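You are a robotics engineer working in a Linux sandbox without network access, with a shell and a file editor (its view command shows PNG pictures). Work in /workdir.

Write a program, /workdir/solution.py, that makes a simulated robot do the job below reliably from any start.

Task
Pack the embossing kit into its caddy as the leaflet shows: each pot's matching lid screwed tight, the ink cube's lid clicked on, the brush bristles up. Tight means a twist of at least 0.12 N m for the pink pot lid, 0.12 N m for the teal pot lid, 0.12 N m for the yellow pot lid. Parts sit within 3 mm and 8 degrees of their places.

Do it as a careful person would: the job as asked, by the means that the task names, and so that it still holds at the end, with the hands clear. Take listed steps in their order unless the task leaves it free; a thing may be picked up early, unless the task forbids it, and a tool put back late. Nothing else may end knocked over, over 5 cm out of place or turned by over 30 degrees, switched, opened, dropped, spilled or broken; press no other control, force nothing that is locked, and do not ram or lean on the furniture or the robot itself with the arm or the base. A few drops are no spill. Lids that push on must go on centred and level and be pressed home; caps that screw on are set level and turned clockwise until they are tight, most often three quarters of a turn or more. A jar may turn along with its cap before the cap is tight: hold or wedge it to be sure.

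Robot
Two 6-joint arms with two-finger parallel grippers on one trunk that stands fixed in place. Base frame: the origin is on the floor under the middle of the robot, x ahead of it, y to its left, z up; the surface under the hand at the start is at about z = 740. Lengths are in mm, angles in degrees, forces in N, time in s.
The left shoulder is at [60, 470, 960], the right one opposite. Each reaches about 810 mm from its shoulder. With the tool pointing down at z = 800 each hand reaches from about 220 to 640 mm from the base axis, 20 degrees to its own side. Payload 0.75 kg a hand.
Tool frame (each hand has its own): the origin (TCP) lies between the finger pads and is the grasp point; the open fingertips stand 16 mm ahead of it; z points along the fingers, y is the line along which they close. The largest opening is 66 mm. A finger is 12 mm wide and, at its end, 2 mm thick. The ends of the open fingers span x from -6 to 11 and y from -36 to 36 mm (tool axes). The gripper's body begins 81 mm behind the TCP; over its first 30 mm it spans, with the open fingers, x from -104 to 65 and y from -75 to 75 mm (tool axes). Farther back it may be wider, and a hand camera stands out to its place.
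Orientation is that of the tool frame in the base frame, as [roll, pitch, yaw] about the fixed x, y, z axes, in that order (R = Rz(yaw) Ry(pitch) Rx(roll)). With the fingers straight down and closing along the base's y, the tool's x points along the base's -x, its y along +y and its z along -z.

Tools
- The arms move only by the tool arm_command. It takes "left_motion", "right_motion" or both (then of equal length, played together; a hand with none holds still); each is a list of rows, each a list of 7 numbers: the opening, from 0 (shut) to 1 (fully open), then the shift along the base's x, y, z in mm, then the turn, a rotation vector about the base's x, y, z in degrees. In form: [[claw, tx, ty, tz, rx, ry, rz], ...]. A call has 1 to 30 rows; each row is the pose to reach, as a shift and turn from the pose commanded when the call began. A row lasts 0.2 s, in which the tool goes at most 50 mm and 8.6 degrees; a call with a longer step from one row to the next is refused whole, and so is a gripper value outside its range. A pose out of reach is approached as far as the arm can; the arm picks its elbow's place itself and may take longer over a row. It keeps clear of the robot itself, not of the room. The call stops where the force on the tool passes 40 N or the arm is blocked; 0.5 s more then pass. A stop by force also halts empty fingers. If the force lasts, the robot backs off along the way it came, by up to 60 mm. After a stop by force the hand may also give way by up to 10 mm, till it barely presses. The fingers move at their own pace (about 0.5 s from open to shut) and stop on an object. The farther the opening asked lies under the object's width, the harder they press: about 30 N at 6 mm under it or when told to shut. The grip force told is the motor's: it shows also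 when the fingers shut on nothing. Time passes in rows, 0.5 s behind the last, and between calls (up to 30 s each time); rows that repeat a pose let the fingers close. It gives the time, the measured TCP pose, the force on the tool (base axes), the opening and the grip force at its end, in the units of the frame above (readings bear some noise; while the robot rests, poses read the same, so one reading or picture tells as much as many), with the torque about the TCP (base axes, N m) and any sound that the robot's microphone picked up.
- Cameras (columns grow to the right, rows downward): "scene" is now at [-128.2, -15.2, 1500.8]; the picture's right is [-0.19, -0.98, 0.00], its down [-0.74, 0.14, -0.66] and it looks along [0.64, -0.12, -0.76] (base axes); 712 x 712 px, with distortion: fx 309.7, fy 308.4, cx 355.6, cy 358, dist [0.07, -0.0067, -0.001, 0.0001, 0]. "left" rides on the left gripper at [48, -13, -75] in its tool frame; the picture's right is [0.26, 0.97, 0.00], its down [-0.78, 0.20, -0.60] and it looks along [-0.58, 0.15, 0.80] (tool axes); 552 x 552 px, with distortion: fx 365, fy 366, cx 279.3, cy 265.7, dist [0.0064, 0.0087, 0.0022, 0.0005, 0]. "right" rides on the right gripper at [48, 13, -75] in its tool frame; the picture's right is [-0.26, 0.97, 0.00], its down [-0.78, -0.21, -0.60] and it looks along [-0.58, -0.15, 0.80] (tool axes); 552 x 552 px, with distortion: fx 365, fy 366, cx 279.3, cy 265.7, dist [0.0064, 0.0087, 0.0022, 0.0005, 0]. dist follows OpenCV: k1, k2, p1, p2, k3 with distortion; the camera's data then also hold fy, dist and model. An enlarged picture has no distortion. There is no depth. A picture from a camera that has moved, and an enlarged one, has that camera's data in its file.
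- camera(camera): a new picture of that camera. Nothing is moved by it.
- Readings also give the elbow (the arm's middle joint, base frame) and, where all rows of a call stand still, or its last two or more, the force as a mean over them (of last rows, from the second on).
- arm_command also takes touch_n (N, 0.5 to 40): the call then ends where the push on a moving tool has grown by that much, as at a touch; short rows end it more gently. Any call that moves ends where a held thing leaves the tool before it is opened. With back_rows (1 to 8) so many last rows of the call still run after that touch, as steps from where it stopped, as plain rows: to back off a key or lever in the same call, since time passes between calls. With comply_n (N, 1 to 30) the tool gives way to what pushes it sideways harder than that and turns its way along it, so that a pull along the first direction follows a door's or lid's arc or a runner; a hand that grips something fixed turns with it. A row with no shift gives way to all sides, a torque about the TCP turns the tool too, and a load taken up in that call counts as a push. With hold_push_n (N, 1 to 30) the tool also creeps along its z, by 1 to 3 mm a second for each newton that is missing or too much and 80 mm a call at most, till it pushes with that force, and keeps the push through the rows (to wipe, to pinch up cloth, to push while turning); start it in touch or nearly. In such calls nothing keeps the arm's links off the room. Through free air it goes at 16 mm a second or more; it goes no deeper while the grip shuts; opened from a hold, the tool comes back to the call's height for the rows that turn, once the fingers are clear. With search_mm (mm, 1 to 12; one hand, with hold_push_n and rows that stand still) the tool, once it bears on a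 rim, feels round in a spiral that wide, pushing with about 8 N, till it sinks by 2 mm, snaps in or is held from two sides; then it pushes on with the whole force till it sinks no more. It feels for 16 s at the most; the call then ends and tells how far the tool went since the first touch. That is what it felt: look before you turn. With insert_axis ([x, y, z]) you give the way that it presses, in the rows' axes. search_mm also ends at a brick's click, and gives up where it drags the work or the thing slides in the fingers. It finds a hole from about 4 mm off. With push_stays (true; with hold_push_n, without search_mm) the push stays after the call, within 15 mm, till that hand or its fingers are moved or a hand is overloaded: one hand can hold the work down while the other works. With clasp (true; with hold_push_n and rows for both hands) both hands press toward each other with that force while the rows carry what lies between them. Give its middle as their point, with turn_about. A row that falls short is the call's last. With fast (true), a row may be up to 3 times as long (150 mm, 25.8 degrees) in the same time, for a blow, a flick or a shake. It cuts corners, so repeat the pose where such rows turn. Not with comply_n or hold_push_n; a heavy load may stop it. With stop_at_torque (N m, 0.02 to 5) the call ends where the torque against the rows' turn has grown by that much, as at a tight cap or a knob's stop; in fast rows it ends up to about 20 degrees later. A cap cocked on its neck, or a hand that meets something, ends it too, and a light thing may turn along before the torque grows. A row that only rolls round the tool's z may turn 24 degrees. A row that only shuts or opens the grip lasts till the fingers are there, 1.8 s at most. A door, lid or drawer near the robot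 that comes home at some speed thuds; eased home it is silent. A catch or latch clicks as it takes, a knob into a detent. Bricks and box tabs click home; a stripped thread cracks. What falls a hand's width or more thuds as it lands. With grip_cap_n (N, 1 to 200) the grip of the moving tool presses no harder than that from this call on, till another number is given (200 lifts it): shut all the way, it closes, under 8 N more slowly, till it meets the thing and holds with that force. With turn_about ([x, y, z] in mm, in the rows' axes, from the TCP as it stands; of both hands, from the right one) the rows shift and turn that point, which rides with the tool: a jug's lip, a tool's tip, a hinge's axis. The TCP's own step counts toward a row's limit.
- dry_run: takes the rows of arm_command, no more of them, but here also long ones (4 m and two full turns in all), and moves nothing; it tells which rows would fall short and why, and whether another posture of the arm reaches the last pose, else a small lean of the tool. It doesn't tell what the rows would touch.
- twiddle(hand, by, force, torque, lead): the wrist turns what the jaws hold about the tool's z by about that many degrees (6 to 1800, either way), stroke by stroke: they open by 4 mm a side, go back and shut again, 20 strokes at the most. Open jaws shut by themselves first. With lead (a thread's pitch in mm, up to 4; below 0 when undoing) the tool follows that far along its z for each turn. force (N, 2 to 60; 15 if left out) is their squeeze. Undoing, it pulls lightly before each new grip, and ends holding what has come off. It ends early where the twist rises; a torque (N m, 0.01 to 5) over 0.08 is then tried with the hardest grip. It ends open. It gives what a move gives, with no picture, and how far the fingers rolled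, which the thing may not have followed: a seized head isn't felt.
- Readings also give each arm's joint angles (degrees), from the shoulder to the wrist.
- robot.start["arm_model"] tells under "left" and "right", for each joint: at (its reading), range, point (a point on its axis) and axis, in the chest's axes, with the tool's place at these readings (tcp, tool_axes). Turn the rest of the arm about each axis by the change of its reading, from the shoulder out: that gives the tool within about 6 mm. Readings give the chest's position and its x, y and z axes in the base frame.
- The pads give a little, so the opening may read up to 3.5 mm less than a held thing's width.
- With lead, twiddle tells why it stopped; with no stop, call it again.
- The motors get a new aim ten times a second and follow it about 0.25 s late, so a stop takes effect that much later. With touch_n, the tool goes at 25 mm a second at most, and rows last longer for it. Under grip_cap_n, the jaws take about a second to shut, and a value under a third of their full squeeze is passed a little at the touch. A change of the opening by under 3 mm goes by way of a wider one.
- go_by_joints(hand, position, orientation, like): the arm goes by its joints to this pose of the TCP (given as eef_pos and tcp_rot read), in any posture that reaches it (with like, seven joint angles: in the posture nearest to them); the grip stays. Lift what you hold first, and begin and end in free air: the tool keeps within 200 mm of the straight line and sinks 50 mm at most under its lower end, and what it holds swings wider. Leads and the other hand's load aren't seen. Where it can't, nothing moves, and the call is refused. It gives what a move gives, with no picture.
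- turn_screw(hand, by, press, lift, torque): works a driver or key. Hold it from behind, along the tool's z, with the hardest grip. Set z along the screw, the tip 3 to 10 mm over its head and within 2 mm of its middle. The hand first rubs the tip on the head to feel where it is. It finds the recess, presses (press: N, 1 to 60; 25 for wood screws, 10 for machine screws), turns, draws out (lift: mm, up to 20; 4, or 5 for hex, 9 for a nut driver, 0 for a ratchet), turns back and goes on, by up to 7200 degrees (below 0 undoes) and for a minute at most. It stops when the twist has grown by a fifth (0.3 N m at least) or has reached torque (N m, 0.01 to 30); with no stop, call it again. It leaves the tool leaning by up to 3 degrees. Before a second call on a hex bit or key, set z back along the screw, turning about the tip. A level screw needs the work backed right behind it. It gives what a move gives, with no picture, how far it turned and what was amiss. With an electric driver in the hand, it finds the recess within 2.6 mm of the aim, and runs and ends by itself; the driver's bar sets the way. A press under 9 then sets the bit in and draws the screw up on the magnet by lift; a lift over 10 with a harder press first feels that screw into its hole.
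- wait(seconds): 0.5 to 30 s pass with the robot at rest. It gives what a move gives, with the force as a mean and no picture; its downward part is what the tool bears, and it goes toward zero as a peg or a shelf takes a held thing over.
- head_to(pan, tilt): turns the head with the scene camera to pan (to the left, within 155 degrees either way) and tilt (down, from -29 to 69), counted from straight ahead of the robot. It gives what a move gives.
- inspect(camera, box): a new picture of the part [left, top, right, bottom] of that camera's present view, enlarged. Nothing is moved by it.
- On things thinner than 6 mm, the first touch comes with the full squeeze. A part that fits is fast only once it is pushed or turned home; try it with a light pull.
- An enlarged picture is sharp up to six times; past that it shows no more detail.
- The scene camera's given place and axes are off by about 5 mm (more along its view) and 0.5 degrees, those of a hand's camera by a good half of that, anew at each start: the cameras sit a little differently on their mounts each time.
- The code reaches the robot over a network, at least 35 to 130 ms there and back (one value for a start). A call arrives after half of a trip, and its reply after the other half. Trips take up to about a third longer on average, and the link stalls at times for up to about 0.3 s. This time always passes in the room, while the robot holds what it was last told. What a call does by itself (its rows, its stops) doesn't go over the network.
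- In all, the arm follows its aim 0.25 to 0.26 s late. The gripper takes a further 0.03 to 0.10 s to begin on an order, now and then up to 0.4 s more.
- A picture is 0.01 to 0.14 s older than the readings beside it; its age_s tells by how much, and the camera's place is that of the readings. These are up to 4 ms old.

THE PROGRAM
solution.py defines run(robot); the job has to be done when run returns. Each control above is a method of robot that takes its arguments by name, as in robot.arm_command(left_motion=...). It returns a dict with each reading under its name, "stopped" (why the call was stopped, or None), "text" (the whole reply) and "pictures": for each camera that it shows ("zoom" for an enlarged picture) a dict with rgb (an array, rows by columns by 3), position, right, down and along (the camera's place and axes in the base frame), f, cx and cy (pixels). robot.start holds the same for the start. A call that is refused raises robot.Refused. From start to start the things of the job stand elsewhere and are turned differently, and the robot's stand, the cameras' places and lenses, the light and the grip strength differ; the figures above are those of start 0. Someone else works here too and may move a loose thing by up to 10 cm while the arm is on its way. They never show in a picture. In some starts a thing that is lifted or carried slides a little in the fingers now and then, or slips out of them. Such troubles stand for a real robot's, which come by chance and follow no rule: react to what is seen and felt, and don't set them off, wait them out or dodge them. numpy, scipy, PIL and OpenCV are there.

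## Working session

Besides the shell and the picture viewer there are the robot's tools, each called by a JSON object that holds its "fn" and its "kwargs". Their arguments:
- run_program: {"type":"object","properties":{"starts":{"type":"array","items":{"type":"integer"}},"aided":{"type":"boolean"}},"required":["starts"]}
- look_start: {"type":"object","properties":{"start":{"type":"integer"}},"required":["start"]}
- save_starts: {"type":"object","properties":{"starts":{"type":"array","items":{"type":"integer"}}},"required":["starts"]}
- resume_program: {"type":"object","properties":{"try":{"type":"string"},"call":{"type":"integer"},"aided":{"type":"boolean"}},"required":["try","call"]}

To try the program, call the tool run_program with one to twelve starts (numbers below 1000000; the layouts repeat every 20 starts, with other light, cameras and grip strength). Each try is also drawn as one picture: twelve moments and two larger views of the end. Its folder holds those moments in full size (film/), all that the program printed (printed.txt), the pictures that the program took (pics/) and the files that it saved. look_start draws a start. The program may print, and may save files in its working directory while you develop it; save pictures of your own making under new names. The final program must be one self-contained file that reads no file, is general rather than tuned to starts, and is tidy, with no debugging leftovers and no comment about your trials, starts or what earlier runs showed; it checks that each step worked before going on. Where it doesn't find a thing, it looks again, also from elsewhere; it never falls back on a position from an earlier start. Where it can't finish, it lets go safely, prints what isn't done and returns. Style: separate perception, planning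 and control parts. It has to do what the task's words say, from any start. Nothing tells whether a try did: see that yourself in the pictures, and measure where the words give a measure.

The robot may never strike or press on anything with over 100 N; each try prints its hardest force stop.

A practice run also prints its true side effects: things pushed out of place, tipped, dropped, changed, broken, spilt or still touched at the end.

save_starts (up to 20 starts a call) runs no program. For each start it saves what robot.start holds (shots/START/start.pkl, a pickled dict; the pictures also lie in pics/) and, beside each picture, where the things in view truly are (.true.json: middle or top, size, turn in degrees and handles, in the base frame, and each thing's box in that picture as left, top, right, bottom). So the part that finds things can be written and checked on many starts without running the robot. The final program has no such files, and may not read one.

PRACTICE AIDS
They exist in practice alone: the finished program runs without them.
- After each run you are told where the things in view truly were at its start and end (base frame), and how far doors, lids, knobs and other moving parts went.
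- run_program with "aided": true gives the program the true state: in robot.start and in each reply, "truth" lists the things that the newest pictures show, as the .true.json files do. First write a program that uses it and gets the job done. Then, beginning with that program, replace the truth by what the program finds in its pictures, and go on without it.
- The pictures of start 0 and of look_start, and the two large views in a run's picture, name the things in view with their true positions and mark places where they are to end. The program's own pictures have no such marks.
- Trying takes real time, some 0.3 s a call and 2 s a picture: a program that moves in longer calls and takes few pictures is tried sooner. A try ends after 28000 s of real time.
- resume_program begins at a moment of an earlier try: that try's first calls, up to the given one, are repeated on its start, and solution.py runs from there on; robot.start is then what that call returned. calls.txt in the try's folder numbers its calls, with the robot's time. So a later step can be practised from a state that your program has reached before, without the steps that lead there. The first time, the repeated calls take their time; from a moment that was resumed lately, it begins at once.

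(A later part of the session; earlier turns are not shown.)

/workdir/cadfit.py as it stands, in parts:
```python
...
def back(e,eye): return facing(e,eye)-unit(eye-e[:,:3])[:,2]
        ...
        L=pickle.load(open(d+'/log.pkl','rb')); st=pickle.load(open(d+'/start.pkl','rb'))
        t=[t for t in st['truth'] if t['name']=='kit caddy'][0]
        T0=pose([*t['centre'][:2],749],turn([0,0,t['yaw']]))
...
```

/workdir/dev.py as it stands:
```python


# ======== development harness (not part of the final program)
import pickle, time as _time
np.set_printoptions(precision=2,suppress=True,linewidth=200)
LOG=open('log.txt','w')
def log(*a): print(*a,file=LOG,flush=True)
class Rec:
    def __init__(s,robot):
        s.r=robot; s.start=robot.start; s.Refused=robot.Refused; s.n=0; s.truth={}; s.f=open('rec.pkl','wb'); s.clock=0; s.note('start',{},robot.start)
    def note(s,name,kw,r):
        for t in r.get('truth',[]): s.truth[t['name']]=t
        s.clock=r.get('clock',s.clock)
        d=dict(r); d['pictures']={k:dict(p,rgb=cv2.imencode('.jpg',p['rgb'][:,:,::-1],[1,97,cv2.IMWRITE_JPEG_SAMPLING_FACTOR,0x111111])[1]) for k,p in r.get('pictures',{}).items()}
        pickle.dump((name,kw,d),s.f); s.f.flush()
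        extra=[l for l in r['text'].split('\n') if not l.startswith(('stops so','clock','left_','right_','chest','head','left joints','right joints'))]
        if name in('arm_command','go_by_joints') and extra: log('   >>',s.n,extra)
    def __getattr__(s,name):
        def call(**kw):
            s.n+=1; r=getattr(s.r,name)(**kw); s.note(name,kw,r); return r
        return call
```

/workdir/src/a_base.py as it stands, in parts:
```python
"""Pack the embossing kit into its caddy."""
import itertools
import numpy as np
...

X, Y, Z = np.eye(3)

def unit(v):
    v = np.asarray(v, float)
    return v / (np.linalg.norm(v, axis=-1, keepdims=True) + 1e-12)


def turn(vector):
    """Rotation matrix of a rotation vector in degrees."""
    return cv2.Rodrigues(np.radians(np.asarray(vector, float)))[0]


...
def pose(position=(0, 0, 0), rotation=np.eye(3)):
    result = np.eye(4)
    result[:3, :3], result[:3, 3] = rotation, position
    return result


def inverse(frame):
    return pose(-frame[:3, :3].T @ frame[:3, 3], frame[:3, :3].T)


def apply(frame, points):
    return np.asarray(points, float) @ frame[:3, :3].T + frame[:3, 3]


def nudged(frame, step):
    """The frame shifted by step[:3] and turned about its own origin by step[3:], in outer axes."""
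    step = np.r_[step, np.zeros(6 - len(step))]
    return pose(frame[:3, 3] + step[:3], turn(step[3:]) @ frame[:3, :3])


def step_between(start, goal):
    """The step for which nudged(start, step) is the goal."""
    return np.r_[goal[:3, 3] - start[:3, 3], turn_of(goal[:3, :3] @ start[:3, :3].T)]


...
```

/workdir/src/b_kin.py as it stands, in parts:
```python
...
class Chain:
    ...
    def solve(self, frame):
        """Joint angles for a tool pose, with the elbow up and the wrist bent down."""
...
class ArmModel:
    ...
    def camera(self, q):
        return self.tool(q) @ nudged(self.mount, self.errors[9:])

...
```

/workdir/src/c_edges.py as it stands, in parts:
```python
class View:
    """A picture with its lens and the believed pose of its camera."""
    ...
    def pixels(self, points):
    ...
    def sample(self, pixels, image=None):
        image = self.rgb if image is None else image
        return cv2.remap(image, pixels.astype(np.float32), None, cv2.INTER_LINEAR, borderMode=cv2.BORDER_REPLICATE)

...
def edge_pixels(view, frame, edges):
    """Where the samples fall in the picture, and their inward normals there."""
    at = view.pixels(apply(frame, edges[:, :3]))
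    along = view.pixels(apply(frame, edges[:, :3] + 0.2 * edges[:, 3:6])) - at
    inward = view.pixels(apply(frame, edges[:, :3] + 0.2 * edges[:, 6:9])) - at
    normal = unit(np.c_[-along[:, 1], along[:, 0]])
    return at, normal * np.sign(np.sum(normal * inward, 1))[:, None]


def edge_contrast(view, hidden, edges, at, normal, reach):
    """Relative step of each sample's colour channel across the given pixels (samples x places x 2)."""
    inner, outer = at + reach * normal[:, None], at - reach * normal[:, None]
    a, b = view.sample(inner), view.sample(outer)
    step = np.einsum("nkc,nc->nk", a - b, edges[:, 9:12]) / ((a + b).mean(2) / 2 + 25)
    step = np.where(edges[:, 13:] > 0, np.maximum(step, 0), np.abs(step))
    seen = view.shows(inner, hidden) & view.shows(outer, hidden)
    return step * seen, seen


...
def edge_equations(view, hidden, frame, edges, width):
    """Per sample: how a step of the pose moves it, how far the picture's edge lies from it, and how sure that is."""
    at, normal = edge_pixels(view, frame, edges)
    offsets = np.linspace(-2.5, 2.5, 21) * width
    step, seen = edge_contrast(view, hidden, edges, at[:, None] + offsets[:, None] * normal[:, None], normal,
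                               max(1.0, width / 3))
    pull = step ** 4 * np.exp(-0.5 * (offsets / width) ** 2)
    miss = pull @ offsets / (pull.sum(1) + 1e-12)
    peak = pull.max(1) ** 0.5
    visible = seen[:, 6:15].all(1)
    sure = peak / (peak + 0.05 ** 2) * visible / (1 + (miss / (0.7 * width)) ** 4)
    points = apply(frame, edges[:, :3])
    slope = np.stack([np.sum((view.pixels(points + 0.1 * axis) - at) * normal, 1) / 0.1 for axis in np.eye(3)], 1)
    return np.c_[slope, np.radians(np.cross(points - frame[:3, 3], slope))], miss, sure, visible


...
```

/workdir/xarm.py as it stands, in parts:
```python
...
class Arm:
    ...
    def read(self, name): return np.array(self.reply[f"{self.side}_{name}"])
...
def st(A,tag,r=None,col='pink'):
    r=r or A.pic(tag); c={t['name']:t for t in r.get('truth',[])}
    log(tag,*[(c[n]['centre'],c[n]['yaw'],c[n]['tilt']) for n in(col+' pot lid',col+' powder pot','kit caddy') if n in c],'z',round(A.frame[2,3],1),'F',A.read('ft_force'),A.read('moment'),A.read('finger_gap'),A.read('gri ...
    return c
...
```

```bash
cd /workdir; cat > rec.py <<'E'
import pickle,cv2,numpy as np
def load(d):
    out=[]; f=open(f'runs/{d}/rec.pkl','rb')
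    while True:
        try: n,kw,r=pickle.load(f)
        except Exception: return out
        for p in r['pictures'].values(): p['rgb']=cv2.imdecode(p['rgb'],1)[:,:,::-1]
        out.append((n,kw,r))
E
python3 - <<'E'
from rec import *
rows=[]
for s in (0,5,7):
    R=load(f'014_start{s}'); rows.append(np.hstack([r['pictures']['zoom']['rgb'][:712,:712] if r['pictures']['zoom']['rgb'].shape[:2]==(712,712) else cv2.resize(r['pictures']['zoom']['rgb'],(712,712)) for n,k,r in R if n=='inspect']))
    print([(k['box'],r['pictures']['zoom']['rgb'].shape,r['pictures']['zoom']['f'],r['pictures']['zoom']['cx'],r['pictures']['zoom']['cy']) for n,k,r in R if n=='inspect'])
cv2.imwrite('v/a.png',cv2.resize(np.vstack(rows)[:,:,::-1],None,fx=.8,fy=.8,interpolation=cv2.INTER_AREA))
E
```

```text
[([75, 300, 275, 500], (712, 712, 3), 1113.5, 979.1, 207.6), ([267, 293, 432, 457], (712, 712, 3), 1342.8, 382.0, 282.8), ([379, 256, 577, 454], (712, 712, 3), 1117.3, -72.8, 366.2)]
[([123, 272, 283, 432], (712, 712, 3), 1118.3, 1013.2, 381.8), ([263, 257, 403, 396], (712, 712, 3), 1277.9, 469.8, 515.0), ([359, 226, 515, 383], (712, 712, 3), 1144.2, -8.0, 596.6)]
[([167, 310, 318, 461], (712, 712, 3), 1155.4, 875.2, 227.3), ([308, 315, 437, 444], (712, 712, 3), 1347.8, 263.7, 237.9), ([402, 291, 569, 458], (712, 712, 3), 1046.0, -180.3, 286.1)]
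```

View /workdir/v/a.png

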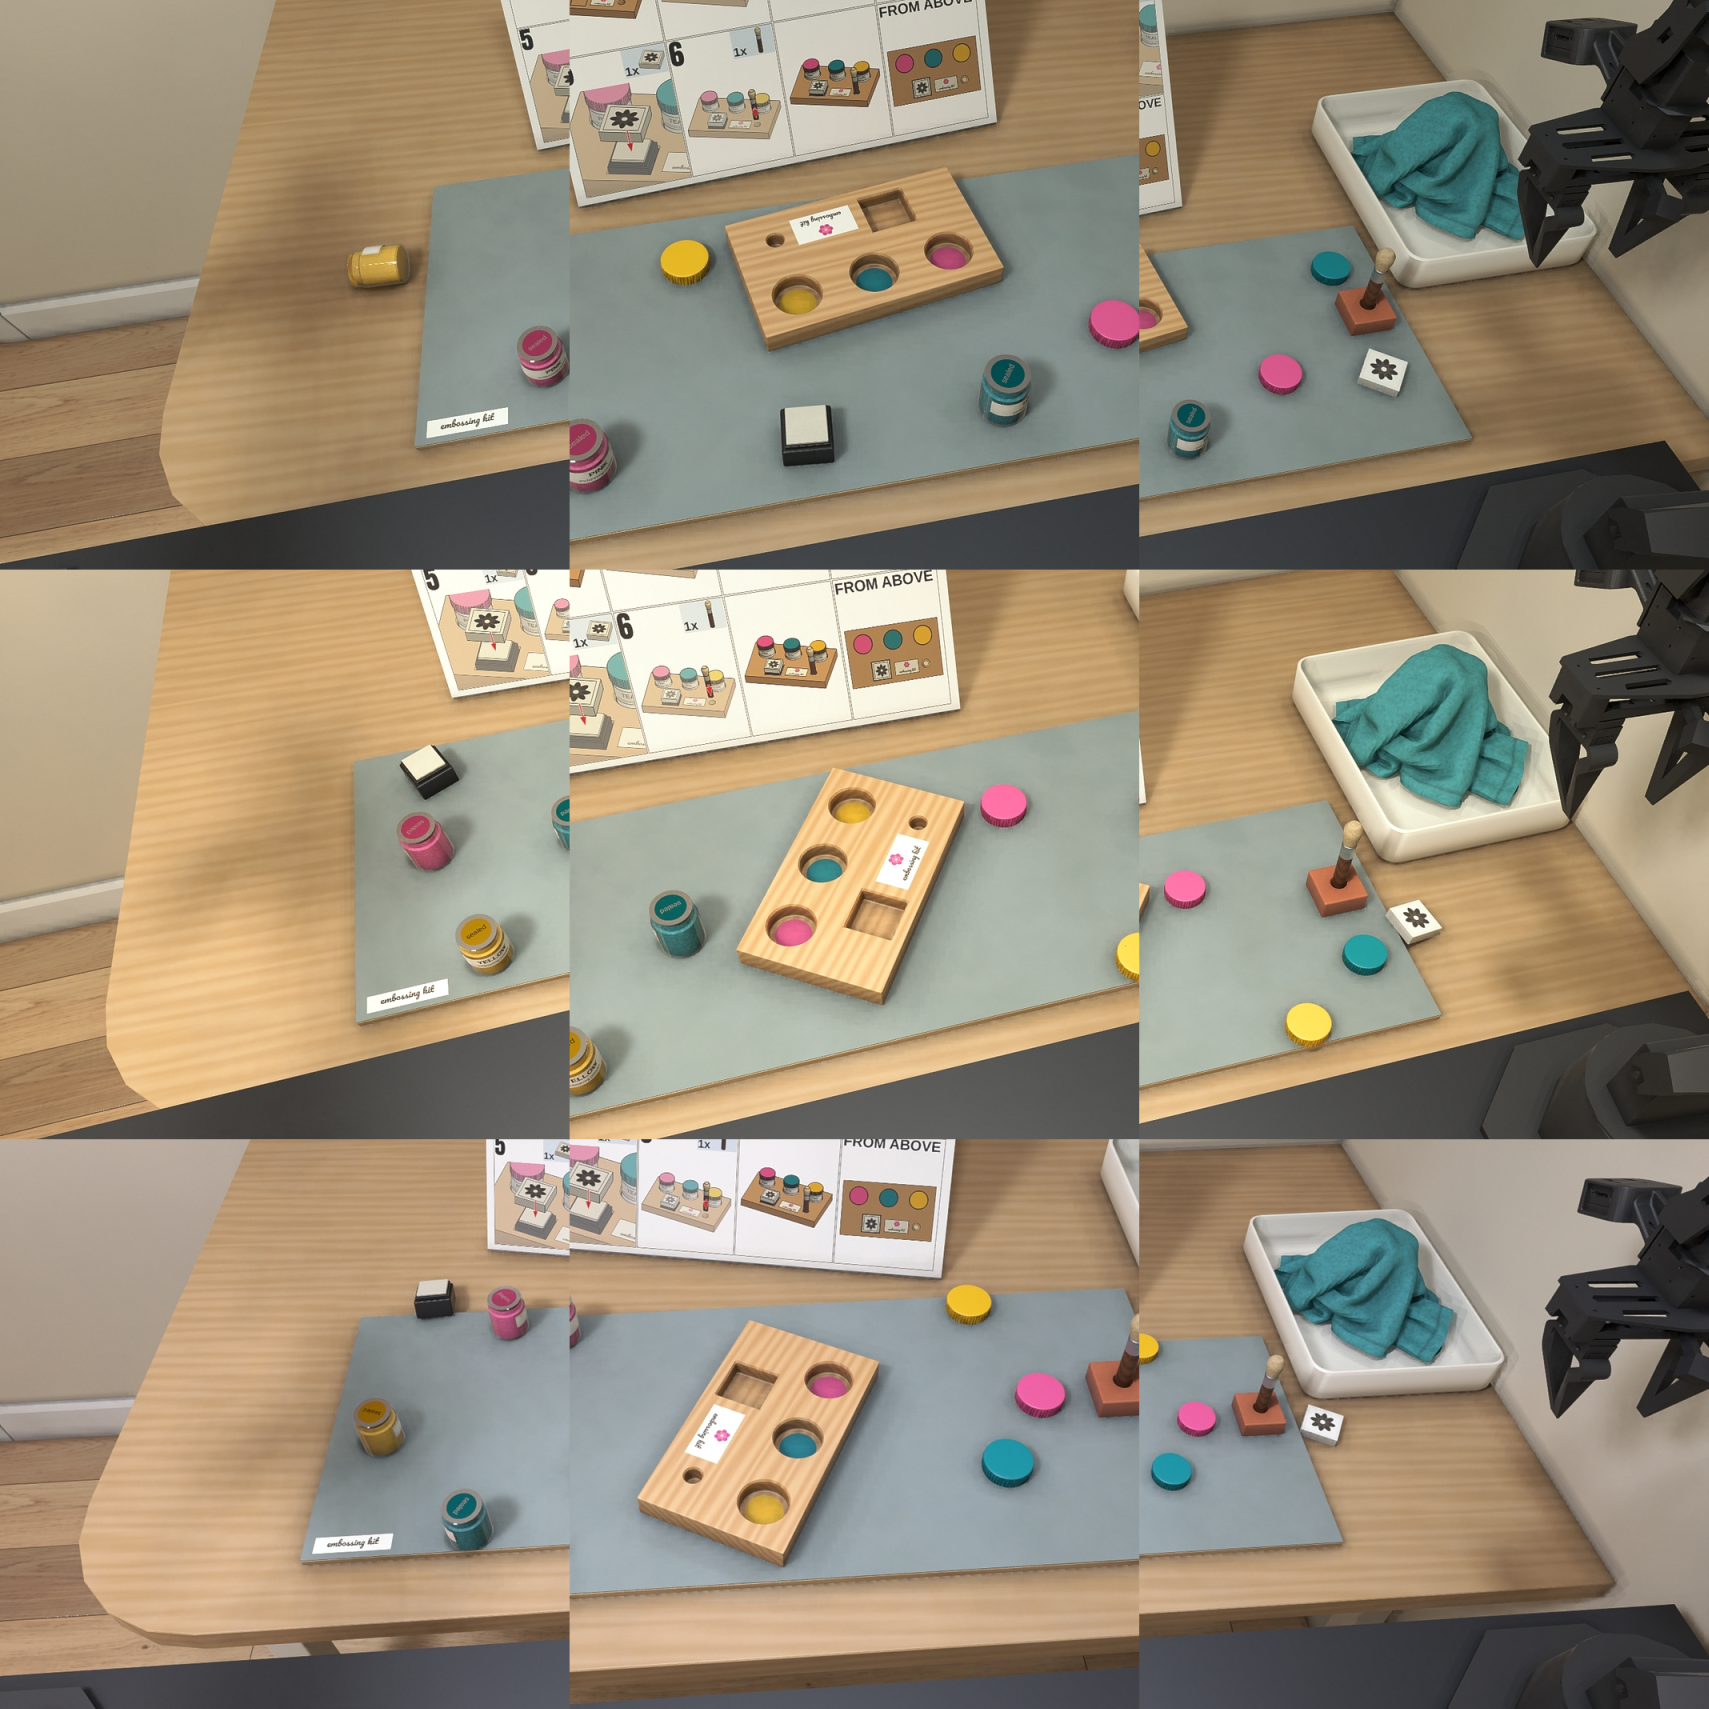

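```bash
cd /workdir; cat > cls.py <<'E'
from rec import *
exec(open('src/a_base.py').read()); exec(open('src/c_edges.py').read())
np.set_printoptions(precision=2,suppress=True,linewidth=200)
for s in (0,1,3,5,7,9):
    R=load(f'014_start{s}'); V=[View(r['pictures']['zoom']) for n,k,r in R if n=='inspect']
    T={t['name']:t for t in R[0][2]['truth']}
    b=np.array(T['embossing kit project board']['centre'])
    pts=b+np.c_[np.random.uniform(-140,140,500),np.random.uniform(-200,200,500),np.zeros(500)]
    ref=np.median(V[1].sample(V[1].pixels(pts)[None])[0],0); wh=np.percentile(V[1].rgb[:150].reshape(-1,3),85,axis=0)
    print(s,ref,wh,ref/wh*230)
    im=np.hstack([v.rgb for v in V])/ref*[135,148,148]
    hsv=cv2.cvtColor(im.astype('f4'),cv2.COLOR_RGB2HSV)
    H=np.histogram2d(hsv[...,1].ravel(),(hsv[...,0].ravel()+60)%360,bins=(150,560),range=((0,1),(0,280)))[0]
    H2=np.histogram2d(hsv[...,1].ravel(),hsv[...,2].ravel(),bins=(150,280),range=((0,1),(0,280)))[0]
    p=np.hstack([H,H2]); p=cv2.applyColorMap(np.clip(np.log1p(p)*35,0,255).astype('u1'),cv2.COLORMAP_TURBO)
    for x in range(0,560,40): p[::3,x]=255
    for x in range(560,840,50): p[::3,x]=255
    for y in range(0,150,30): p[y,::3]=255
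    cv2.imwrite(f'v/h{s}.png',p)
cv2.imwrite('v/a.png',cv2.resize(np.vstack([cv2.imread(f'v/h{s}.png') for s in (0,1,3,5,7,9)]),None,fx=1.6,fy=1.4))
E
python3 cls.py
```

```text
0 [131.49 142.39 131.72] [212.43 209.54 197.16] [142.36 156.29 153.66]
1 [148.98 158.5  149.17] [226.93 224.25 214.89] [151.   162.57 159.65]
3 [104.28 112.73 105.61] [166.4  161.77 155.53] [144.13 160.28 156.17]
5 [172.76 180.64 160.38] [251.6  250.13 235.13] [157.93 166.11 156.88]
7 [155.4  165.99 165.82] [239.4  236.3  238.16] [149.3  161.56 160.14]
9 [137.45 147.38 139.07] [213.68 210.47 200.25] [147.95 161.05 159.73]
```

View /workdir/v/a.png

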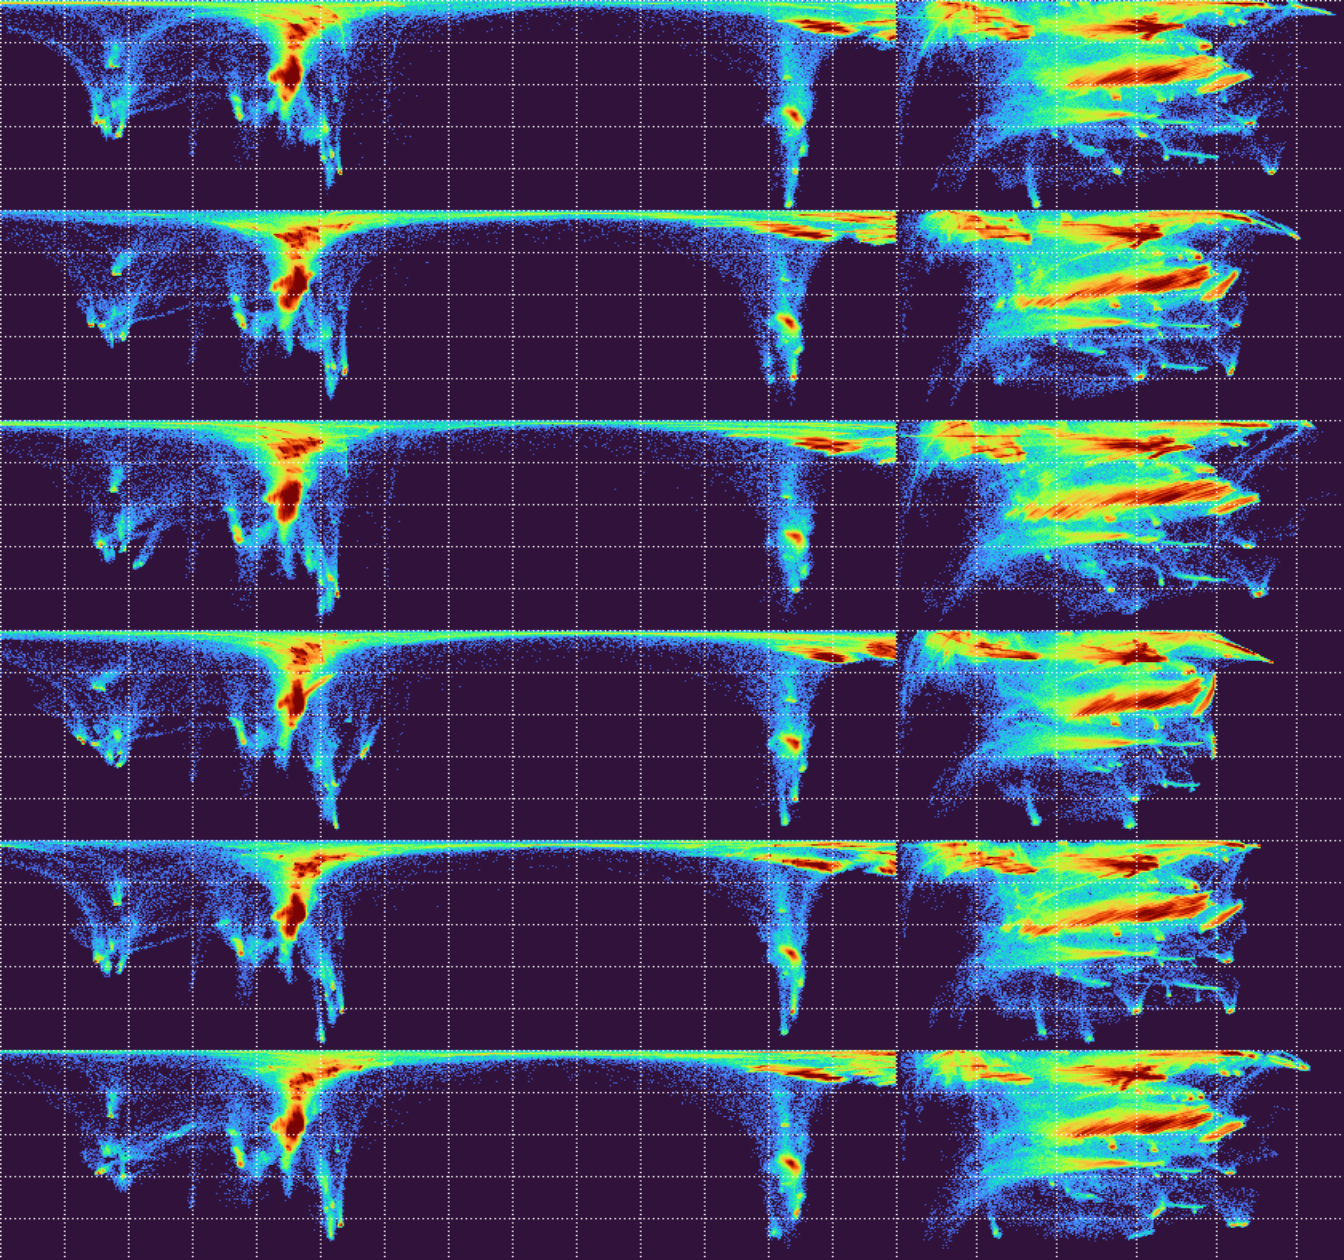

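```bash
cd /workdir; rm src/c_edges.py; sed -i "s#src/c_edges.py#old/src0/c_edges.py#" cadfit.py cls.py
cat > src/c_shapes.py <<'E'


# ---------------------------------------------------------------- perception: what the things look like

TABLE = 740.0
OPENING = 66.0
OTHER, PINK, TEAL, YELLOW, BLACK, WHITE, GREY, BROWN, WOOD, SLATE, UNSEEN = range(11)
POWDERS = {"pink": PINK, "teal": TEAL, "yellow": YELLOW}

# The mix of red, green and blue that rises at an edge of each colour; all zero stands for any change.
ANY_CHANGE, BRIGHTER = np.zeros(3), np.ones(3) / 3
RISING = {PINK: (0.6, -1, 0.4), TEAL: (-1, 0.5, 0.5), YELLOW: (-0.3, 1.3, -1), BLACK: -BRIGHTER,
          BROWN: (0.5, -0.7, -0.3), WOOD: (1, 0, -1), SLATE: (-1, 0, 1)}

# How a colour that is seen (column) bears out a colour that is expected (row).
BEARS_OUT = 2 * np.eye(11) - 1
BEARS_OUT[:, UNSEEN] = BEARS_OUT[OTHER] = 0
BEARS_OUT[np.ix_([PINK, TEAL, YELLOW, BLACK, SLATE], [GREY])] = 0
BEARS_OUT[np.ix_([PINK, TEAL, YELLOW], [WHITE, BLACK])] = 0
BEARS_OUT[WHITE, GREY] = 0.7
BEARS_OUT[GREY, WHITE] = 1
BEARS_OUT[GREY, SLATE] = BEARS_OUT[BROWN, BLACK] = 0


def edge(points, tangents, inward, rising, weight=1.0):
    """Rows of edge samples: place, direction, the way in which a colour mix rises, that mix, and a weight."""
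    rows = np.empty((len(points), 13))
    rows[:, :3], rows[:, 3:6], rows[:, 6:9], rows[:, 9:12], rows[:, 12] = points, tangents, inward, rising, weight
    return rows


def spread_over(low, high, spacing):
    count = max(1, round((high - low) / spacing))
    return low + (np.arange(count) + 0.5) / count * (high - low)


class Solid:
    """An upright cylinder (given one width) or box (given two) between two heights."""

    def __init__(self, width, low, high, colour=OTHER, at=(0, 0), top=None, weight=1.0):
        self.round = np.isscalar(width)
        self.half = np.r_[np.broadcast_to(width, 2), high - low] / 2
        self.centre = np.r_[at, (low + high) / 2]
        self.colour, self.top, self.weight = colour, top or colour, weight
        self.spacing = max(2.2, self.half[:2].max() / 18)
        self.corners = self.contour()
        following = np.roll(self.corners, -1, 0)
        self.rim, self.tangents = (self.corners + following) / 2, unit(following - self.corners)
        self.outward = np.cross(self.tangents, Z)

    def contour(self):
        if self.round:
            angle = spread_over(0, 2 * np.pi, self.spacing / self.half[0])
            return np.c_[np.cos(angle), np.sin(angle), 0 * angle] * self.half[0]
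        corners = np.array([[1, 1, 0], [-1, 1, 0], [-1, -1, 0], [1, -1, 0], [1, 1, 0]]) * self.half
        return np.vstack([np.linspace(a, b, int(np.linalg.norm(b - a) / self.spacing) + 1, endpoint=False)
                          for a, b in zip(corners, corners[1:])])

    def distance(self, points):
        local = np.abs(points - self.centre)
        if self.round:
            local = np.stack([np.hypot(local[..., 0], local[..., 1]), local[..., 2]], -1)
        beyond = local - self.half[-local.shape[-1]:]
        return np.sqrt(np.sum(np.maximum(beyond, 0) ** 2, -1)) + np.minimum(beyond.max(-1), 0)

    def blocks(self, points, eye, margin=0.0):
        """Which of the points it hides from the eye, when widened by a margin."""
        start, way = points - self.centre, eye - points + 1e-9
        half = self.half + [margin, margin, 0]
        near, far = np.sort([(-half - start) / way, (half - start) / way], 0)
        if self.round:
            a, b, c = (np.sum(u[:, :2] * v[:, :2], 1) for u, v in ((way, way), (start, way), (start, start)))
            root = np.sqrt(np.maximum(b * b - a * (c - half[0] ** 2), 0))
            near[:, :2], far[:, :2] = ((-b - root) / a)[:, None], ((-b + root) / a)[:, None]
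        return far.min(1) > np.maximum(near.max(1), 1e-5)

    def side_faces(self, eye):
        return np.sum((eye - self.centre - self.rim) * self.outward, 1) > 0

    def top_edge(self, rising, weight):
        return edge(self.centre + self.rim + Z * self.half, self.tangents, -self.outward, rising, weight)

    def edges(self, eye):
        """Samples along its outline and creases as the eye sees them."""
        faces, rows = self.side_faces(eye), []
        side = RISING.get(self.colour, ANY_CHANGE)
        for normal, colour in ((Z, self.top), (-Z, self.colour)):
            points = self.centre + self.rim + normal * self.half
            if (eye - points[0]) @ normal > 0:
                rows.append(edge(points, self.tangents, -self.outward, RISING.get(colour, ANY_CHANGE), self.weight))
                if colour == self.colour and self.half[2] > 1:
                    rows[-1][faces, 9:] = np.r_[ANY_CHANGE, 0.3 * self.weight]
            elif self.half[2] > 1:
                rows.append(edge(points, self.tangents, -normal, side, self.weight)[faces])
        if self.half[2] > 1:
            heights = spread_over(-self.half[2], self.half[2], self.spacing)[:, None] * Z
            rows += [edge(self.centre + corner + heights, Z, -unit(corner), side, self.weight)
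                     for corner in self.corners[faces != np.roll(faces, 1)]]
        return np.vstack(rows + [np.empty((0, 13))])

    def skin(self, spacing):
        """Rows of samples of its surface: place, normal and colour."""
        contour = self.corners[:, :2].astype(np.float32)
        grid = itertools.product(*(spread_over(-half, half, spacing) for half in self.half[:2]))
        inside = [(x, y, 0) for x, y in grid if cv2.pointPolygonTest(contour, (x, y), True) > 0.6]
        rows = [np.r_[point + normal * self.half, normal, colour]
                for normal, colour in ((Z, self.top), (-Z, self.colour)) for point in inside]
        if self.half[2] > spacing / 4:
            rows += [np.r_[self.rim[i] + z * Z, self.outward[i], self.colour]
                     for i in spread_over(0, len(self.rim), spacing / self.spacing).astype(int)
                     for z in spread_over(-self.half[2], self.half[2], spacing)]
        return np.reshape(rows, (-1, 7)) + np.r_[self.centre, np.zeros(4)]

    def cage(self):
        """Points on its two rims and round its middle."""
        return np.vstack([self.centre + self.corners + share * Z * self.half for share in (-1, 0, 1)])


class Flower(Solid):
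    """The eight petals printed on the ink cube's lid."""

    def contour(self):
        angle = np.arange(64) * np.pi / 32
        radius = self.half[0] * np.tile([1, 0.96, 0.87, 0.75, 0.62, 0.75, 0.87, 0.96], 8)
        return np.c_[np.cos(angle), np.sin(angle), 0 * angle] * radius[:, None]


class Thing:
    """A thing on the table: the solids that are seen, those that are touched, and its believed pose."""

    def __init__(self, name, solids, hull=None):
        self.name, self.solids, self.hull = name, solids, hull or solids[:1]
        self.height = max(solid.centre[2] + solid.half[2] for solid in self.hull)
        for solid in {*self.solids, *self.hull}:
            solid.centre[2] -= self.height / 2
        self.colour, self.round = solids[0].top, self.hull[0].round
        self.cage = np.vstack([solid.cage() for solid in self.hull])
        self.radius = np.linalg.norm(self.cage, axis=1).max()
        self.skins = [solid.skin(1.5 * solids[0].spacing) for solid in solids]
        self.frame = self.spread = None

    def distance(self, points):
        local = apply(inverse(self.frame), points)
        return np.min([solid.distance(local) for solid in self.hull], 0)

    def blocks(self, points, eye):
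        local, eye = apply(inverse(self.frame), points + Z), apply(inverse(self.frame), eye)
        return np.any([solid.blocks(local, eye, 1.5) for solid in self.solids], 0)

    def unhidden(self, groups, eye):
        """Of each solid's samples, those that the thing's other solids leave in view."""
        for solid, rows in zip(self.solids, groups):
            for other in self.solids:
                if other is not solid:
                    rows = rows[~other.blocks(rows[:, :3], eye)]
            yield rows

    def edges(self, eye):
        rows = np.vstack([*self.unhidden([solid.edges(eye) for solid in self.solids], eye)])
        return rows[rows[:, 12] > 0]

    def skin(self, eye):
        facing = [rows[np.sum((eye - rows[:, :3]) * rows[:, 3:6], 1) > 0] for rows in self.skins]
        return np.vstack([*self.unhidden(facing, eye)])

    def attitudes(self):
        """The ways in which it may be found turned."""
        return [turn(Z * yaw) for yaw in range(0, 180, 10)]


class Leaflet(Thing):
    LEAN = 63

    def __init__(self):
        super().__init__("leaflet", [Solid((297, 420), 0, 1.5, WHITE)])

    def attitudes(self):
        return [turn(Z * yaw) @ turn(-Y * self.LEAN) for yaw in range(-40, 41, 10)]


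class Caddy(Thing):
    FLOOR = -4.0
    WELLS = {PINK: (-70, 31), TEAL: (0, 31), YELLOW: (70, 31)}
    POCKET, BRUSH_HOLE = (-36, -33), (70, -33)

    def __init__(self):
        super().__init__("caddy", [Solid((216, 130), 0, 22, WOOD, weight=0.7),
                                   Solid((56.4, 30.4), 22, 22.5, WHITE, (24, -35.05), weight=0.7)])
        holes = [(41.5, at) for at in self.WELLS.values()]
        holes += [(np.full(2, 41.6), self.POCKET), (14.6, self.BRUSH_HOLE)]
        self.throats = [Solid(width, self.FLOOR, 9.7, at=at) for width, at in holes]
        self.mouths = [Solid(width + 0.8, 10.9, 11, at=at) for width, at in holes]
        self.spots = [Solid(31.6, self.FLOOR, self.FLOOR + 0.6, colour, at) for colour, at in self.WELLS.items()]

    def edges(self, eye):
        rows = [super().edges(eye)]
        rows += [hole.top_edge(-BRIGHTER, 0.4)[~hole.side_faces(eye)] for hole in self.throats]
        rows += [hole.top_edge(-BRIGHTER, 0.4)[hole.side_faces(eye)] for hole in self.mouths]
        for spot, mouth in zip(self.spots, self.mouths):
            ring = spot.top_edge(RISING[spot.colour], 1)
            rows.append(ring[mouth.blocks(ring[:, :3], eye, -2)])
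        return np.vstack(rows)

    def attitudes(self):
        return [turn(Z * yaw) for yaw in range(0, 360, 15)]


class Part(Thing):
    """A part of the kit. It belongs with its foot at a place of the caddy, perhaps on top of another part."""

    def __init__(self, name, solids, hull, place, grip_height, bite, under=None):
        super().__init__(name, solids, hull)
        self.place, self.under = np.array(place) + Z * self.height / 2, under
        self.grip = Z * (grip_height - self.height / 2)         # where the part is held
        self.pinch = np.array([2.5, 0, FINGERTIP - bite])       # where the tool holds it
        self.width = 2 * min(self.hull, key=lambda solid: solid.distance(self.grip)).half[1]
        self.yaws = range(0, 360, 15 if self.round else 90)     # turns that leave it looking the same

    def attitudes(self):
        flat = [0] if self.round else range(0, 90, 15)
        return ([turn(Z * yaw) @ turn(Y * tip) for yaw in flat for tip in (0, 180)]
                + [turn(Z * yaw) @ turn(Y * 90) for yaw in range(0, 360, 15)])


def make_pot(name, colour):
    solids = [Solid(36.6, 2.5, 37, colour, weight=0.5), Solid(32, 37, 45, colour, weight=0),
              Solid(36, 47.6, 47.9, GREY, weight=0.6), Solid(26.8, 47.9, 48, colour, weight=1.5)]
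    return Part(f"{name} pot", solids, [Solid(40, 0, 38), Solid(36, 38, 48)],
                (*Caddy.WELLS[colour], Caddy.FLOOR), 25, 7.4)


def make_lid(name, pot):
    return Part(f"{name} lid", [Solid(42.6, 0, 12, pot.colour)], None,
                (*Caddy.WELLS[pot.colour], Caddy.FLOOR + 39), 5.5, 4.4, pot)


def make_cube():
    solids = [Solid((39.6, 39.6), 0, 20, BLACK), Solid((36, 36), 20, 25, BLACK),
              Solid((32, 32), 25, 29, WHITE, weight=1.5)]
    return Part("ink cube", solids, solids, (*Caddy.POCKET, Caddy.FLOOR), 16, 4.4)


def make_cube_lid(cube):
    solids = [Solid((41, 41), 0, 12, WHITE), Flower(30, 12, 12.1, BLACK)]
    return Part("ink cube lid", solids, None, (*Caddy.POCKET, Caddy.FLOOR + 22), 5.5, 4.4, cube)


def make_brush():
    solids = [Solid(13, 0, 60, BROWN), Solid(14, 60, 76, GREY, weight=0.5), Solid(18, 76, 99, weight=0)]
    return Part("brush", solids, solids, (*Caddy.BRUSH_HOLE, Caddy.FLOOR), 70, 4.4)


FINGERTIP = 15.4


def finger_corners(gap, side, length=35.4):
    """The corners of a finger's wedge in the tool frame: four at the tip, four farther back."""
    tip = np.array([[-1.6, 0, FINGERTIP], [8.4, 0, FINGERTIP], [8.4, 1.2, FINGERTIP], [-1.6, 1.2, FINGERTIP]])
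    root = np.array([[-13.8, 3.2, -20], [12, 3.2, -20], [15.7, 15.9, -20], [-13.8, 15.9, -20]])
    return (np.vstack([tip, tip + (root - tip) * length / 35.4]) + Y * gap / 2) * [1, side, 1]


def finger_edges(gap, eye):
    """Samples along the outlines of both fingers."""
    faces = [(0, 1, 2, 3), (0, 1, 5, 4), (1, 2, 6, 5), (2, 3, 7, 6), (3, 0, 4, 7)]
    rows = []
    for side in (1, -1):
        corners, seen = finger_corners(gap, side), {}
        for face in faces:
            a, b, c, d = corners[list(face)]
            normal, middle = np.cross(c - a, d - b), (a + b + c + d) / 4
            seen[face] = (normal @ (middle - corners.mean(0))) * (normal @ (eye - middle)) > 0
        for one, other in itertools.combinations(faces, 2):
            if set(one) & set(other) and seen[one] != seen[other]:
                a, b = corners[list(set(one) & set(other))]
                shares = spread_over(0.05, 0.95, 1.5 / np.linalg.norm(b - a))[:, None]
                rows.append(edge(a + shares * (b - a), unit(b - a), unit(corners.mean(0) - (a + b) / 2), -BRIGHTER))
    return np.vstack(rows)
E
cat > src/d_views.py <<'E'


# ---------------------------------------------------------------- perception: fitting things to pictures

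BOARD_RGB = np.array([136, 150, 152])


class View:
    """A picture with its lens, its colours balanced, and the believed pose of its camera."""

    def __init__(self, picture, frame, gain=1.0):
        self.rgb = cv2.GaussianBlur((picture["rgb"] * gain).astype(np.float32), (0, 0), 0.8)
        self.focal = np.array([picture["f"], picture.get("fy", picture["f"])])
        self.centre = np.array([picture["cx"], picture["cy"]])
        self.dist = picture.get("dist")
        self.frame = frame
        self.colours = self.name_colours()

    @property
    def eye(self):
        return self.frame[:3, 3]

    def name_colours(self):
        hue, vivid, bright = cv2.split(cv2.cvtColor(self.rgb, cv2.COLOR_RGB2HSV))
        rules = [(bright < 0.5, UNSEEN),
                 ((hue > 295) & (hue < 356) & (vivid > 0.22) & (bright > 50), PINK),
                 ((hue > 160) & (hue < 205) & (vivid > 0.3) & (bright > 28), TEAL),
                 ((hue > 35) & (hue < 70) & (vivid > np.interp(hue, [35, 42, 50], [0.68, 0.46, 0.3]))
                  & (bright > 50), YELLOW),
                 (((hue > 350) | (hue < 25)) & (vivid > 0.33) & (bright > 30), BROWN),
                 ((bright < 50) | (bright < 75) & (vivid < 0.25), BLACK),
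                 ((hue < 55) & (vivid > 0.22), WOOD),
                 ((hue > 120) & (hue < 240) & (vivid > 0.04) & (bright < 185), SLATE),
                 ((vivid < 0.22) & (bright > 170), WHITE),
                 (vivid < 0.22, GREY)]
        return np.select(*zip(*rules), OTHER).astype(np.uint8)

    def pixels(self, points):
        local = apply(inverse(self.frame), points)
        xy = np.clip(local[..., :2] / np.maximum(local[..., 2:], 1.0), -9, 9)
        if self.dist is not None:
            x, y = xy[..., 0], xy[..., 1]
            k1, k2, p1, p2, k3 = self.dist
            r2 = np.minimum(x * x + y * y, 3.0)
            radial = 1 + r2 * (k1 + r2 * (k2 + r2 * k3))
            xy = np.stack([x * radial + 2 * p1 * x * y + p2 * (r2 + 2 * x * x),
                           y * radial + 2 * p2 * x * y + p1 * (r2 + 2 * y * y)], -1)
        return xy * self.focal + self.centre

    def scale(self, point):
        """Pixels per millimetre at a point."""
        return self.focal[0] / max(apply(inverse(self.frame), point)[2], 30)

    def moved(self, frame, shift, plane):
        """The frame moved in a plane (two columns) so that its picture shifts by so many pixels."""
        slopes = self.pixels(frame[:3, 3] + plane.T) - self.pixels(frame[:3, 3])
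        return nudged(frame, plane @ np.linalg.lstsq(slopes.T, shift, rcond=None)[0])

    def rgb_at(self, pixels):
        return cv2.remap(self.rgb, pixels.astype(np.float32), None, cv2.INTER_LINEAR, borderMode=cv2.BORDER_REPLICATE)

    def colours_at(self, pixels):
        return cv2.remap(self.colours, pixels.astype(np.float32), None, cv2.INTER_NEAREST, borderValue=UNSEEN)

    def without(self, clouds, margin=1):
        """The same view with whatever lies within these clouds of points left out."""
        view = copy.copy(self)
        view.colours = self.colours.copy()
        for points in clouds:
            outline = cv2.convexHull(self.pixels(points).astype(np.int32))
            cv2.fillConvexPoly(view.colours, outline, UNSEEN)
            cv2.polylines(view.colours, [outline], True, UNSEEN, int(2 * margin))
        return view


def spread_of(shift, turn_angle):
    """Covariance of a pose from standard deviations along and about the three axes."""
    return np.diag(np.r_[np.broadcast_to(shift, 3), np.broadcast_to(turn_angle, 3)].astype(float) ** 2)


def spread_along(step):
    step = np.r_[step, np.zeros(6 - len(step))]
    return np.outer(step, step)


def fuse(frame, spread, other, other_spread):
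    """Two estimates of a pose made into one."""
    trust = spread @ np.linalg.inv(spread + other_spread)
    return nudged(frame, trust @ step_between(frame, other)), spread - trust @ spread


def edge_pixels(view, frame, edges):
    """Where the samples fall in the picture, and their inward normals there."""
    at = view.pixels(apply(frame, edges[:, :3]))
    along = view.pixels(apply(frame, edges[:, :3] + 0.2 * edges[:, 3:6])) - at
    inward = view.pixels(apply(frame, edges[:, :3] + 0.2 * edges[:, 6:9])) - at
    normal = unit(np.c_[-along[:, 1], along[:, 0]])
    return at, normal * np.sign(np.sum(normal * inward, 1))[:, None]


def edge_contrast(view, edges, at, normal, reach):
    """Relative rise of each sample's colour mix across the given pixels (samples x places x 2)."""
    inner, outer = at + reach * normal[:, None], at - reach * normal[:, None]
    a, b = view.rgb_at(inner), view.rgb_at(outer)
    rise = np.where(edges[:, 9:12].any(1)[:, None], np.maximum(np.einsum("nkc,nc->nk", a - b, edges[:, 9:12]), 0),
                    np.sqrt(np.einsum("nkc,nkc->nk", a - b, a - b) / 3))
    seen = (view.colours_at(inner) != UNSEEN) & (view.colours_at(outer) != UNSEEN)
    return seen * rise / ((a + b) @ BRIGHTER / 2 + 25), seen


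def shifts_within(radius, stride):
    ticks = np.arange(-int(radius / stride), int(radius / stride) + 1) * stride
    return np.stack(np.meshgrid(ticks, ticks), -1).reshape(-1, 2)


def match_edges(view, frame, edges, radius, stride):
    """The frame shifted across the picture to where its edges match best, with the score first."""
    at, normal = edge_pixels(view, frame, edges)
    shifts = shifts_within(radius, stride)
    rise, seen = edge_contrast(view, edges, at[:, None] + shifts, normal, stride * 0.9)
    score = edges[:, 12] @ (rise ** 2 / (rise ** 2 + 0.2 ** 2) - 0.25 * seen)
    return score.max(), view.moved(frame, shifts[np.argmax(score)], view.frame[:3, :2])


def edge_equations(view, frame, edges, width):
    """Per sample: how a step of the pose moves it, how far the picture's edge lies from it, and how sure that is."""
    at, normal = edge_pixels(view, frame, edges)
    offsets = np.linspace(-2.5, 2.5, 21) * width
    rise, seen = edge_contrast(view, edges, at[:, None] + offsets[:, None] * normal[:, None], normal,
                               max(1.0, width / 3))
    pull = rise ** 4 * np.exp(-0.5 * (offsets / width) ** 2)
    miss = pull @ offsets / (pull.sum(1) + 1e-12)
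    peak = pull.max(1) ** 0.5
    visible = seen[:, 6:15].all(1)
    sure = peak / (peak + 0.04 ** 2) * visible / (1 + (miss / (0.7 * width)) ** 4)
    points = apply(frame, edges[:, :3])
    slopes = np.sum((view.pixels(points[:, None] + 0.1 * np.eye(3)) - at[:, None]) * normal[:, None], 2) / 0.1
    return np.c_[slopes, np.radians(np.cross(points - frame[:3, 3], slopes))], miss, sure, visible


class Fit:
    """A pose fitted to a picture: its covariance and the share of the expected edges that were found."""

    def __init__(self, frame, spread=None, support=0.0):
        self.frame, self.spread, self.support = frame, spread, support
        self.likeness = self.shown = 0.0

    @property
    def quality(self):
        return (self.support + self.likeness) / 2 * min(1.0, 0.5 + self.shown)


def fit_edges(view, outline, frame, freedom, width):
    """Move an outline onto the picture's edges, searching ever more narrowly."""
    start, restraint = frame, np.linalg.inv(freedom)
    for width in [*np.geomspace(max(width, 2), 2, 2 + int(np.log2(max(width, 2)))), 2]:
        edges = outline(frame)
        if len(edges) < 12:
            return Fit(frame)
        for _ in range(4):
            slopes, miss, sure, visible = edge_equations(view, frame, edges, width)
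            weight = sure * edges[:, 12] / width ** 2
            information = slopes.T @ (slopes * weight[:, None]) + restraint
            push = slopes.T @ (weight * miss) + restraint @ step_between(frame, start)
            frame = nudged(frame, np.linalg.solve(information, push))
    spread = np.linalg.inv(information) + spread_of(0.2, 0.15)
    return Fit(frame, spread, (sure > 0.5) @ edges[:, 12] / (visible @ edges[:, 12] + 2))


def colour_match(view, thing, frame, skin, shifts):
    """Per shift, how well the picture's colours bear out the thing (-1 to 1), and the share that is in view."""
    points = apply(frame, skin[:, :3])
    weight = np.sum(unit(view.eye - points) * (skin[:, 3:6] @ frame[:3, :3].T), 1) * (skin[:, 6] != OTHER)
    weight /= weight.sum() + 1e-9
    seen = view.colours_at(view.pixels(points)[:, None] + shifts)
    outline = view.pixels(apply(frame, thing.cage))
    around = outline[np.argmax(outline @ COMPASS.T, 0)] + COMPASS * view.scale(frame[:3, 3]) * (1 + thing.radius / 10)
    around = np.vstack([around, (around + np.roll(around, 1, 0)) / 2])
    spill = np.mean(view.colours_at(around[:, None] + shifts) == thing.colour, 0)
    return weight @ BEARS_OUT[skin[:, 6:].astype(int), seen] - 0.7 * spill, weight @ (seen != UNSEEN)


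def in_view(view, frame, rows, others):
    """The rows whose points are not hidden behind other things."""
    way = unit(view.eye - frame[:3, 3])
    reach = np.linalg.norm(rows[:, :3], axis=1).max(initial=0)
    for other in others:
        if np.linalg.norm(np.cross(other.frame[:3, 3] - frame[:3, 3], way)) < reach + other.radius:
            rows = rows[~other.blocks(apply(frame, rows[:, :3]), view.eye)]
    return rows


def fit_thing(view, thing, frame, others, leeway, freedom=spread_of(12, 12)):
    """Fit a thing that lies within some millimetres of a pose, and judge the fit."""
    def outline(at):
        return in_view(view, at, thing.edges(apply(inverse(at), view.eye)), others)

    radius, edges = leeway * view.scale(frame[:3, 3]), outline(frame)
    if len(edges) < 12:
        return Fit(frame)
    frame = match_edges(view, frame, edges, radius, max(2.0, radius / 10))[1]
    fit = fit_edges(view, outline, frame, freedom, min(radius / 2, 12))
    whole = thing.skin(apply(inverse(fit.frame), view.eye))
    skin = in_view(view, fit.frame, whole, others)
    if fit.spread is None or len(skin) < 5:
        return Fit(frame)
    match, shown = colour_match(view, thing, fit.frame, skin, np.zeros((1, 2)))
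    fit.likeness, fit.shown = match[0] / max(shown[0], 0.1), shown[0] * len(skin) / len(whole)
    fit.spread += spread_along((fit.frame[:3, 3] - view.eye) * 0.2 / thing.radius) + spread_of(0, 15 / thing.radius)
    return fit


def likely_poses(view, thing, level, count=6):
    """The poses anywhere on the table at which the picture's colours suit the thing best."""
    cell = min(1.5 * thing.radius, 130)
    spots = np.array([*itertools.product(np.arange(200, 850, cell), np.arange(-800, 650, cell), [level])])
    found = []
    for spot in spots:
        middle = spot + Z * thing.height / 2
        shifts = shifts_within(0.6, 0.075) * cell * view.scale(middle)
        if np.mean(view.colours_at(view.pixels(middle) + shifts[None]) == thing.colour) < 0.02:
            continue
        for attitude in thing.attitudes():
            frame = pose(spot - Z * (thing.cage @ attitude[2]).min(), attitude)
            skin = thing.skin(apply(inverse(frame), view.eye))
            match = colour_match(view, thing, frame, skin[::1 + len(skin) // 200], shifts)[0]
            found.append((match.max(), frame, shifts[np.argmax(match)]))
    found.sort(key=lambda entry: -entry[0])
    poses = []
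    for match, frame, shift in found[:60]:
        frame = view.moved(frame, shift, np.eye(3)[:, :2])
        if match > -0.2 and all(np.linalg.norm(step_between(frame, other)) > 25 for other in poses):
            poses.append(frame)
    return poses[:count]
E
sed -i 's/^import itertools/import copy\nimport itertools\n/; s/^X, Y, Z = np.eye(3)/X, Y, Z = np.eye(3)\nCOMPASS = np.array([[np.cos(angle), np.sin(angle)] for angle in np.arange(16) * np.pi \/ 8])/' src/a_base.py
cat > tl.py <<'E'
import glob,time,sys,pickle
for _f in sorted(glob.glob('src/*.py')): exec(compile(open(_f).read(),_f,'exec'))
from rec import load
np.set_printoptions(precision=2,suppress=True,linewidth=200)
TN={'caddy':'kit caddy','board':'embossing kit project board','leaflet':'embossing kit leaflet','basket':'shirt basket','brush stand':'brush stand','brush':'dusting brush','ink cube':'mini ink cube','ink cube lid':'ink cube lid'}
for c in POWDERS: TN[c+' pot']=c+' powder pot'; TN[c+' lid']=c+' pot lid'
def canvas(view,s=1): return cv2.resize(np.clip(view.rgb,0,255).astype('u1')[:,:,::-1].copy(),None,fx=s,fy=s,interpolation=cv2.INTER_CUBIC)
def draw(view,thing,frame,im,others=(),col=(0,255,0),s=1,r=10):
    e=in_view(view,frame,thing.edges(apply(inverse(frame),view.eye)),others)
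    for u in view.pixels(apply(frame,e[:,:3])): cv2.circle(im,tuple(((u+.5)*s*16-8).astype(int).tolist()),r,col,-1,cv2.LINE_AA,4)
PAL=np.array([[0,0,255],[180,60,230],[150,150,0],[0,220,255],[0,0,0],[255,255,255],[150,150,150],[30,60,140],[110,160,200],[140,110,70],[0,80,0]],'u1')
E
python3 - <<'E'
from tl import *
for s in (0,5):
    R=load(f'014_start{s}'); T={t['name']:t for t in R[0][2]['truth']}
    print({k:v for k,v in T.get('shirt basket',{}).items()}, T['embossing kit leaflet'],T['teal t-shirt']['foot_top_z'],T['teal t-shirt']['size'])
rows=[]
for s in (3,5):
    R=load(f'014_start{s}'); P=[r['pictures']['zoom'] for n,k,r in R if n=='inspect']
    wh=np.percentile(P[1]['rgb'][:150].reshape(-1,3),85,axis=0)
    v=View(P[1],np.eye(4),215/wh); g=BOARD_RGB/np.median(P[1]['rgb'][v.colours==SLATE],0); print(215/wh,g)
    rows.append(np.hstack([PAL[View(p,np.eye(4),g).colours] for p in P]))
cv2.imwrite('v/a.png',cv2.resize(np.vstack(rows),None,fx=.75,fy=.75,interpolation=cv2.INTER_AREA))
E
```

```text
Traceback (most recent call last):
  File "<stdin>", line 4, in <module>
KeyError: 'foot_top_z'
```

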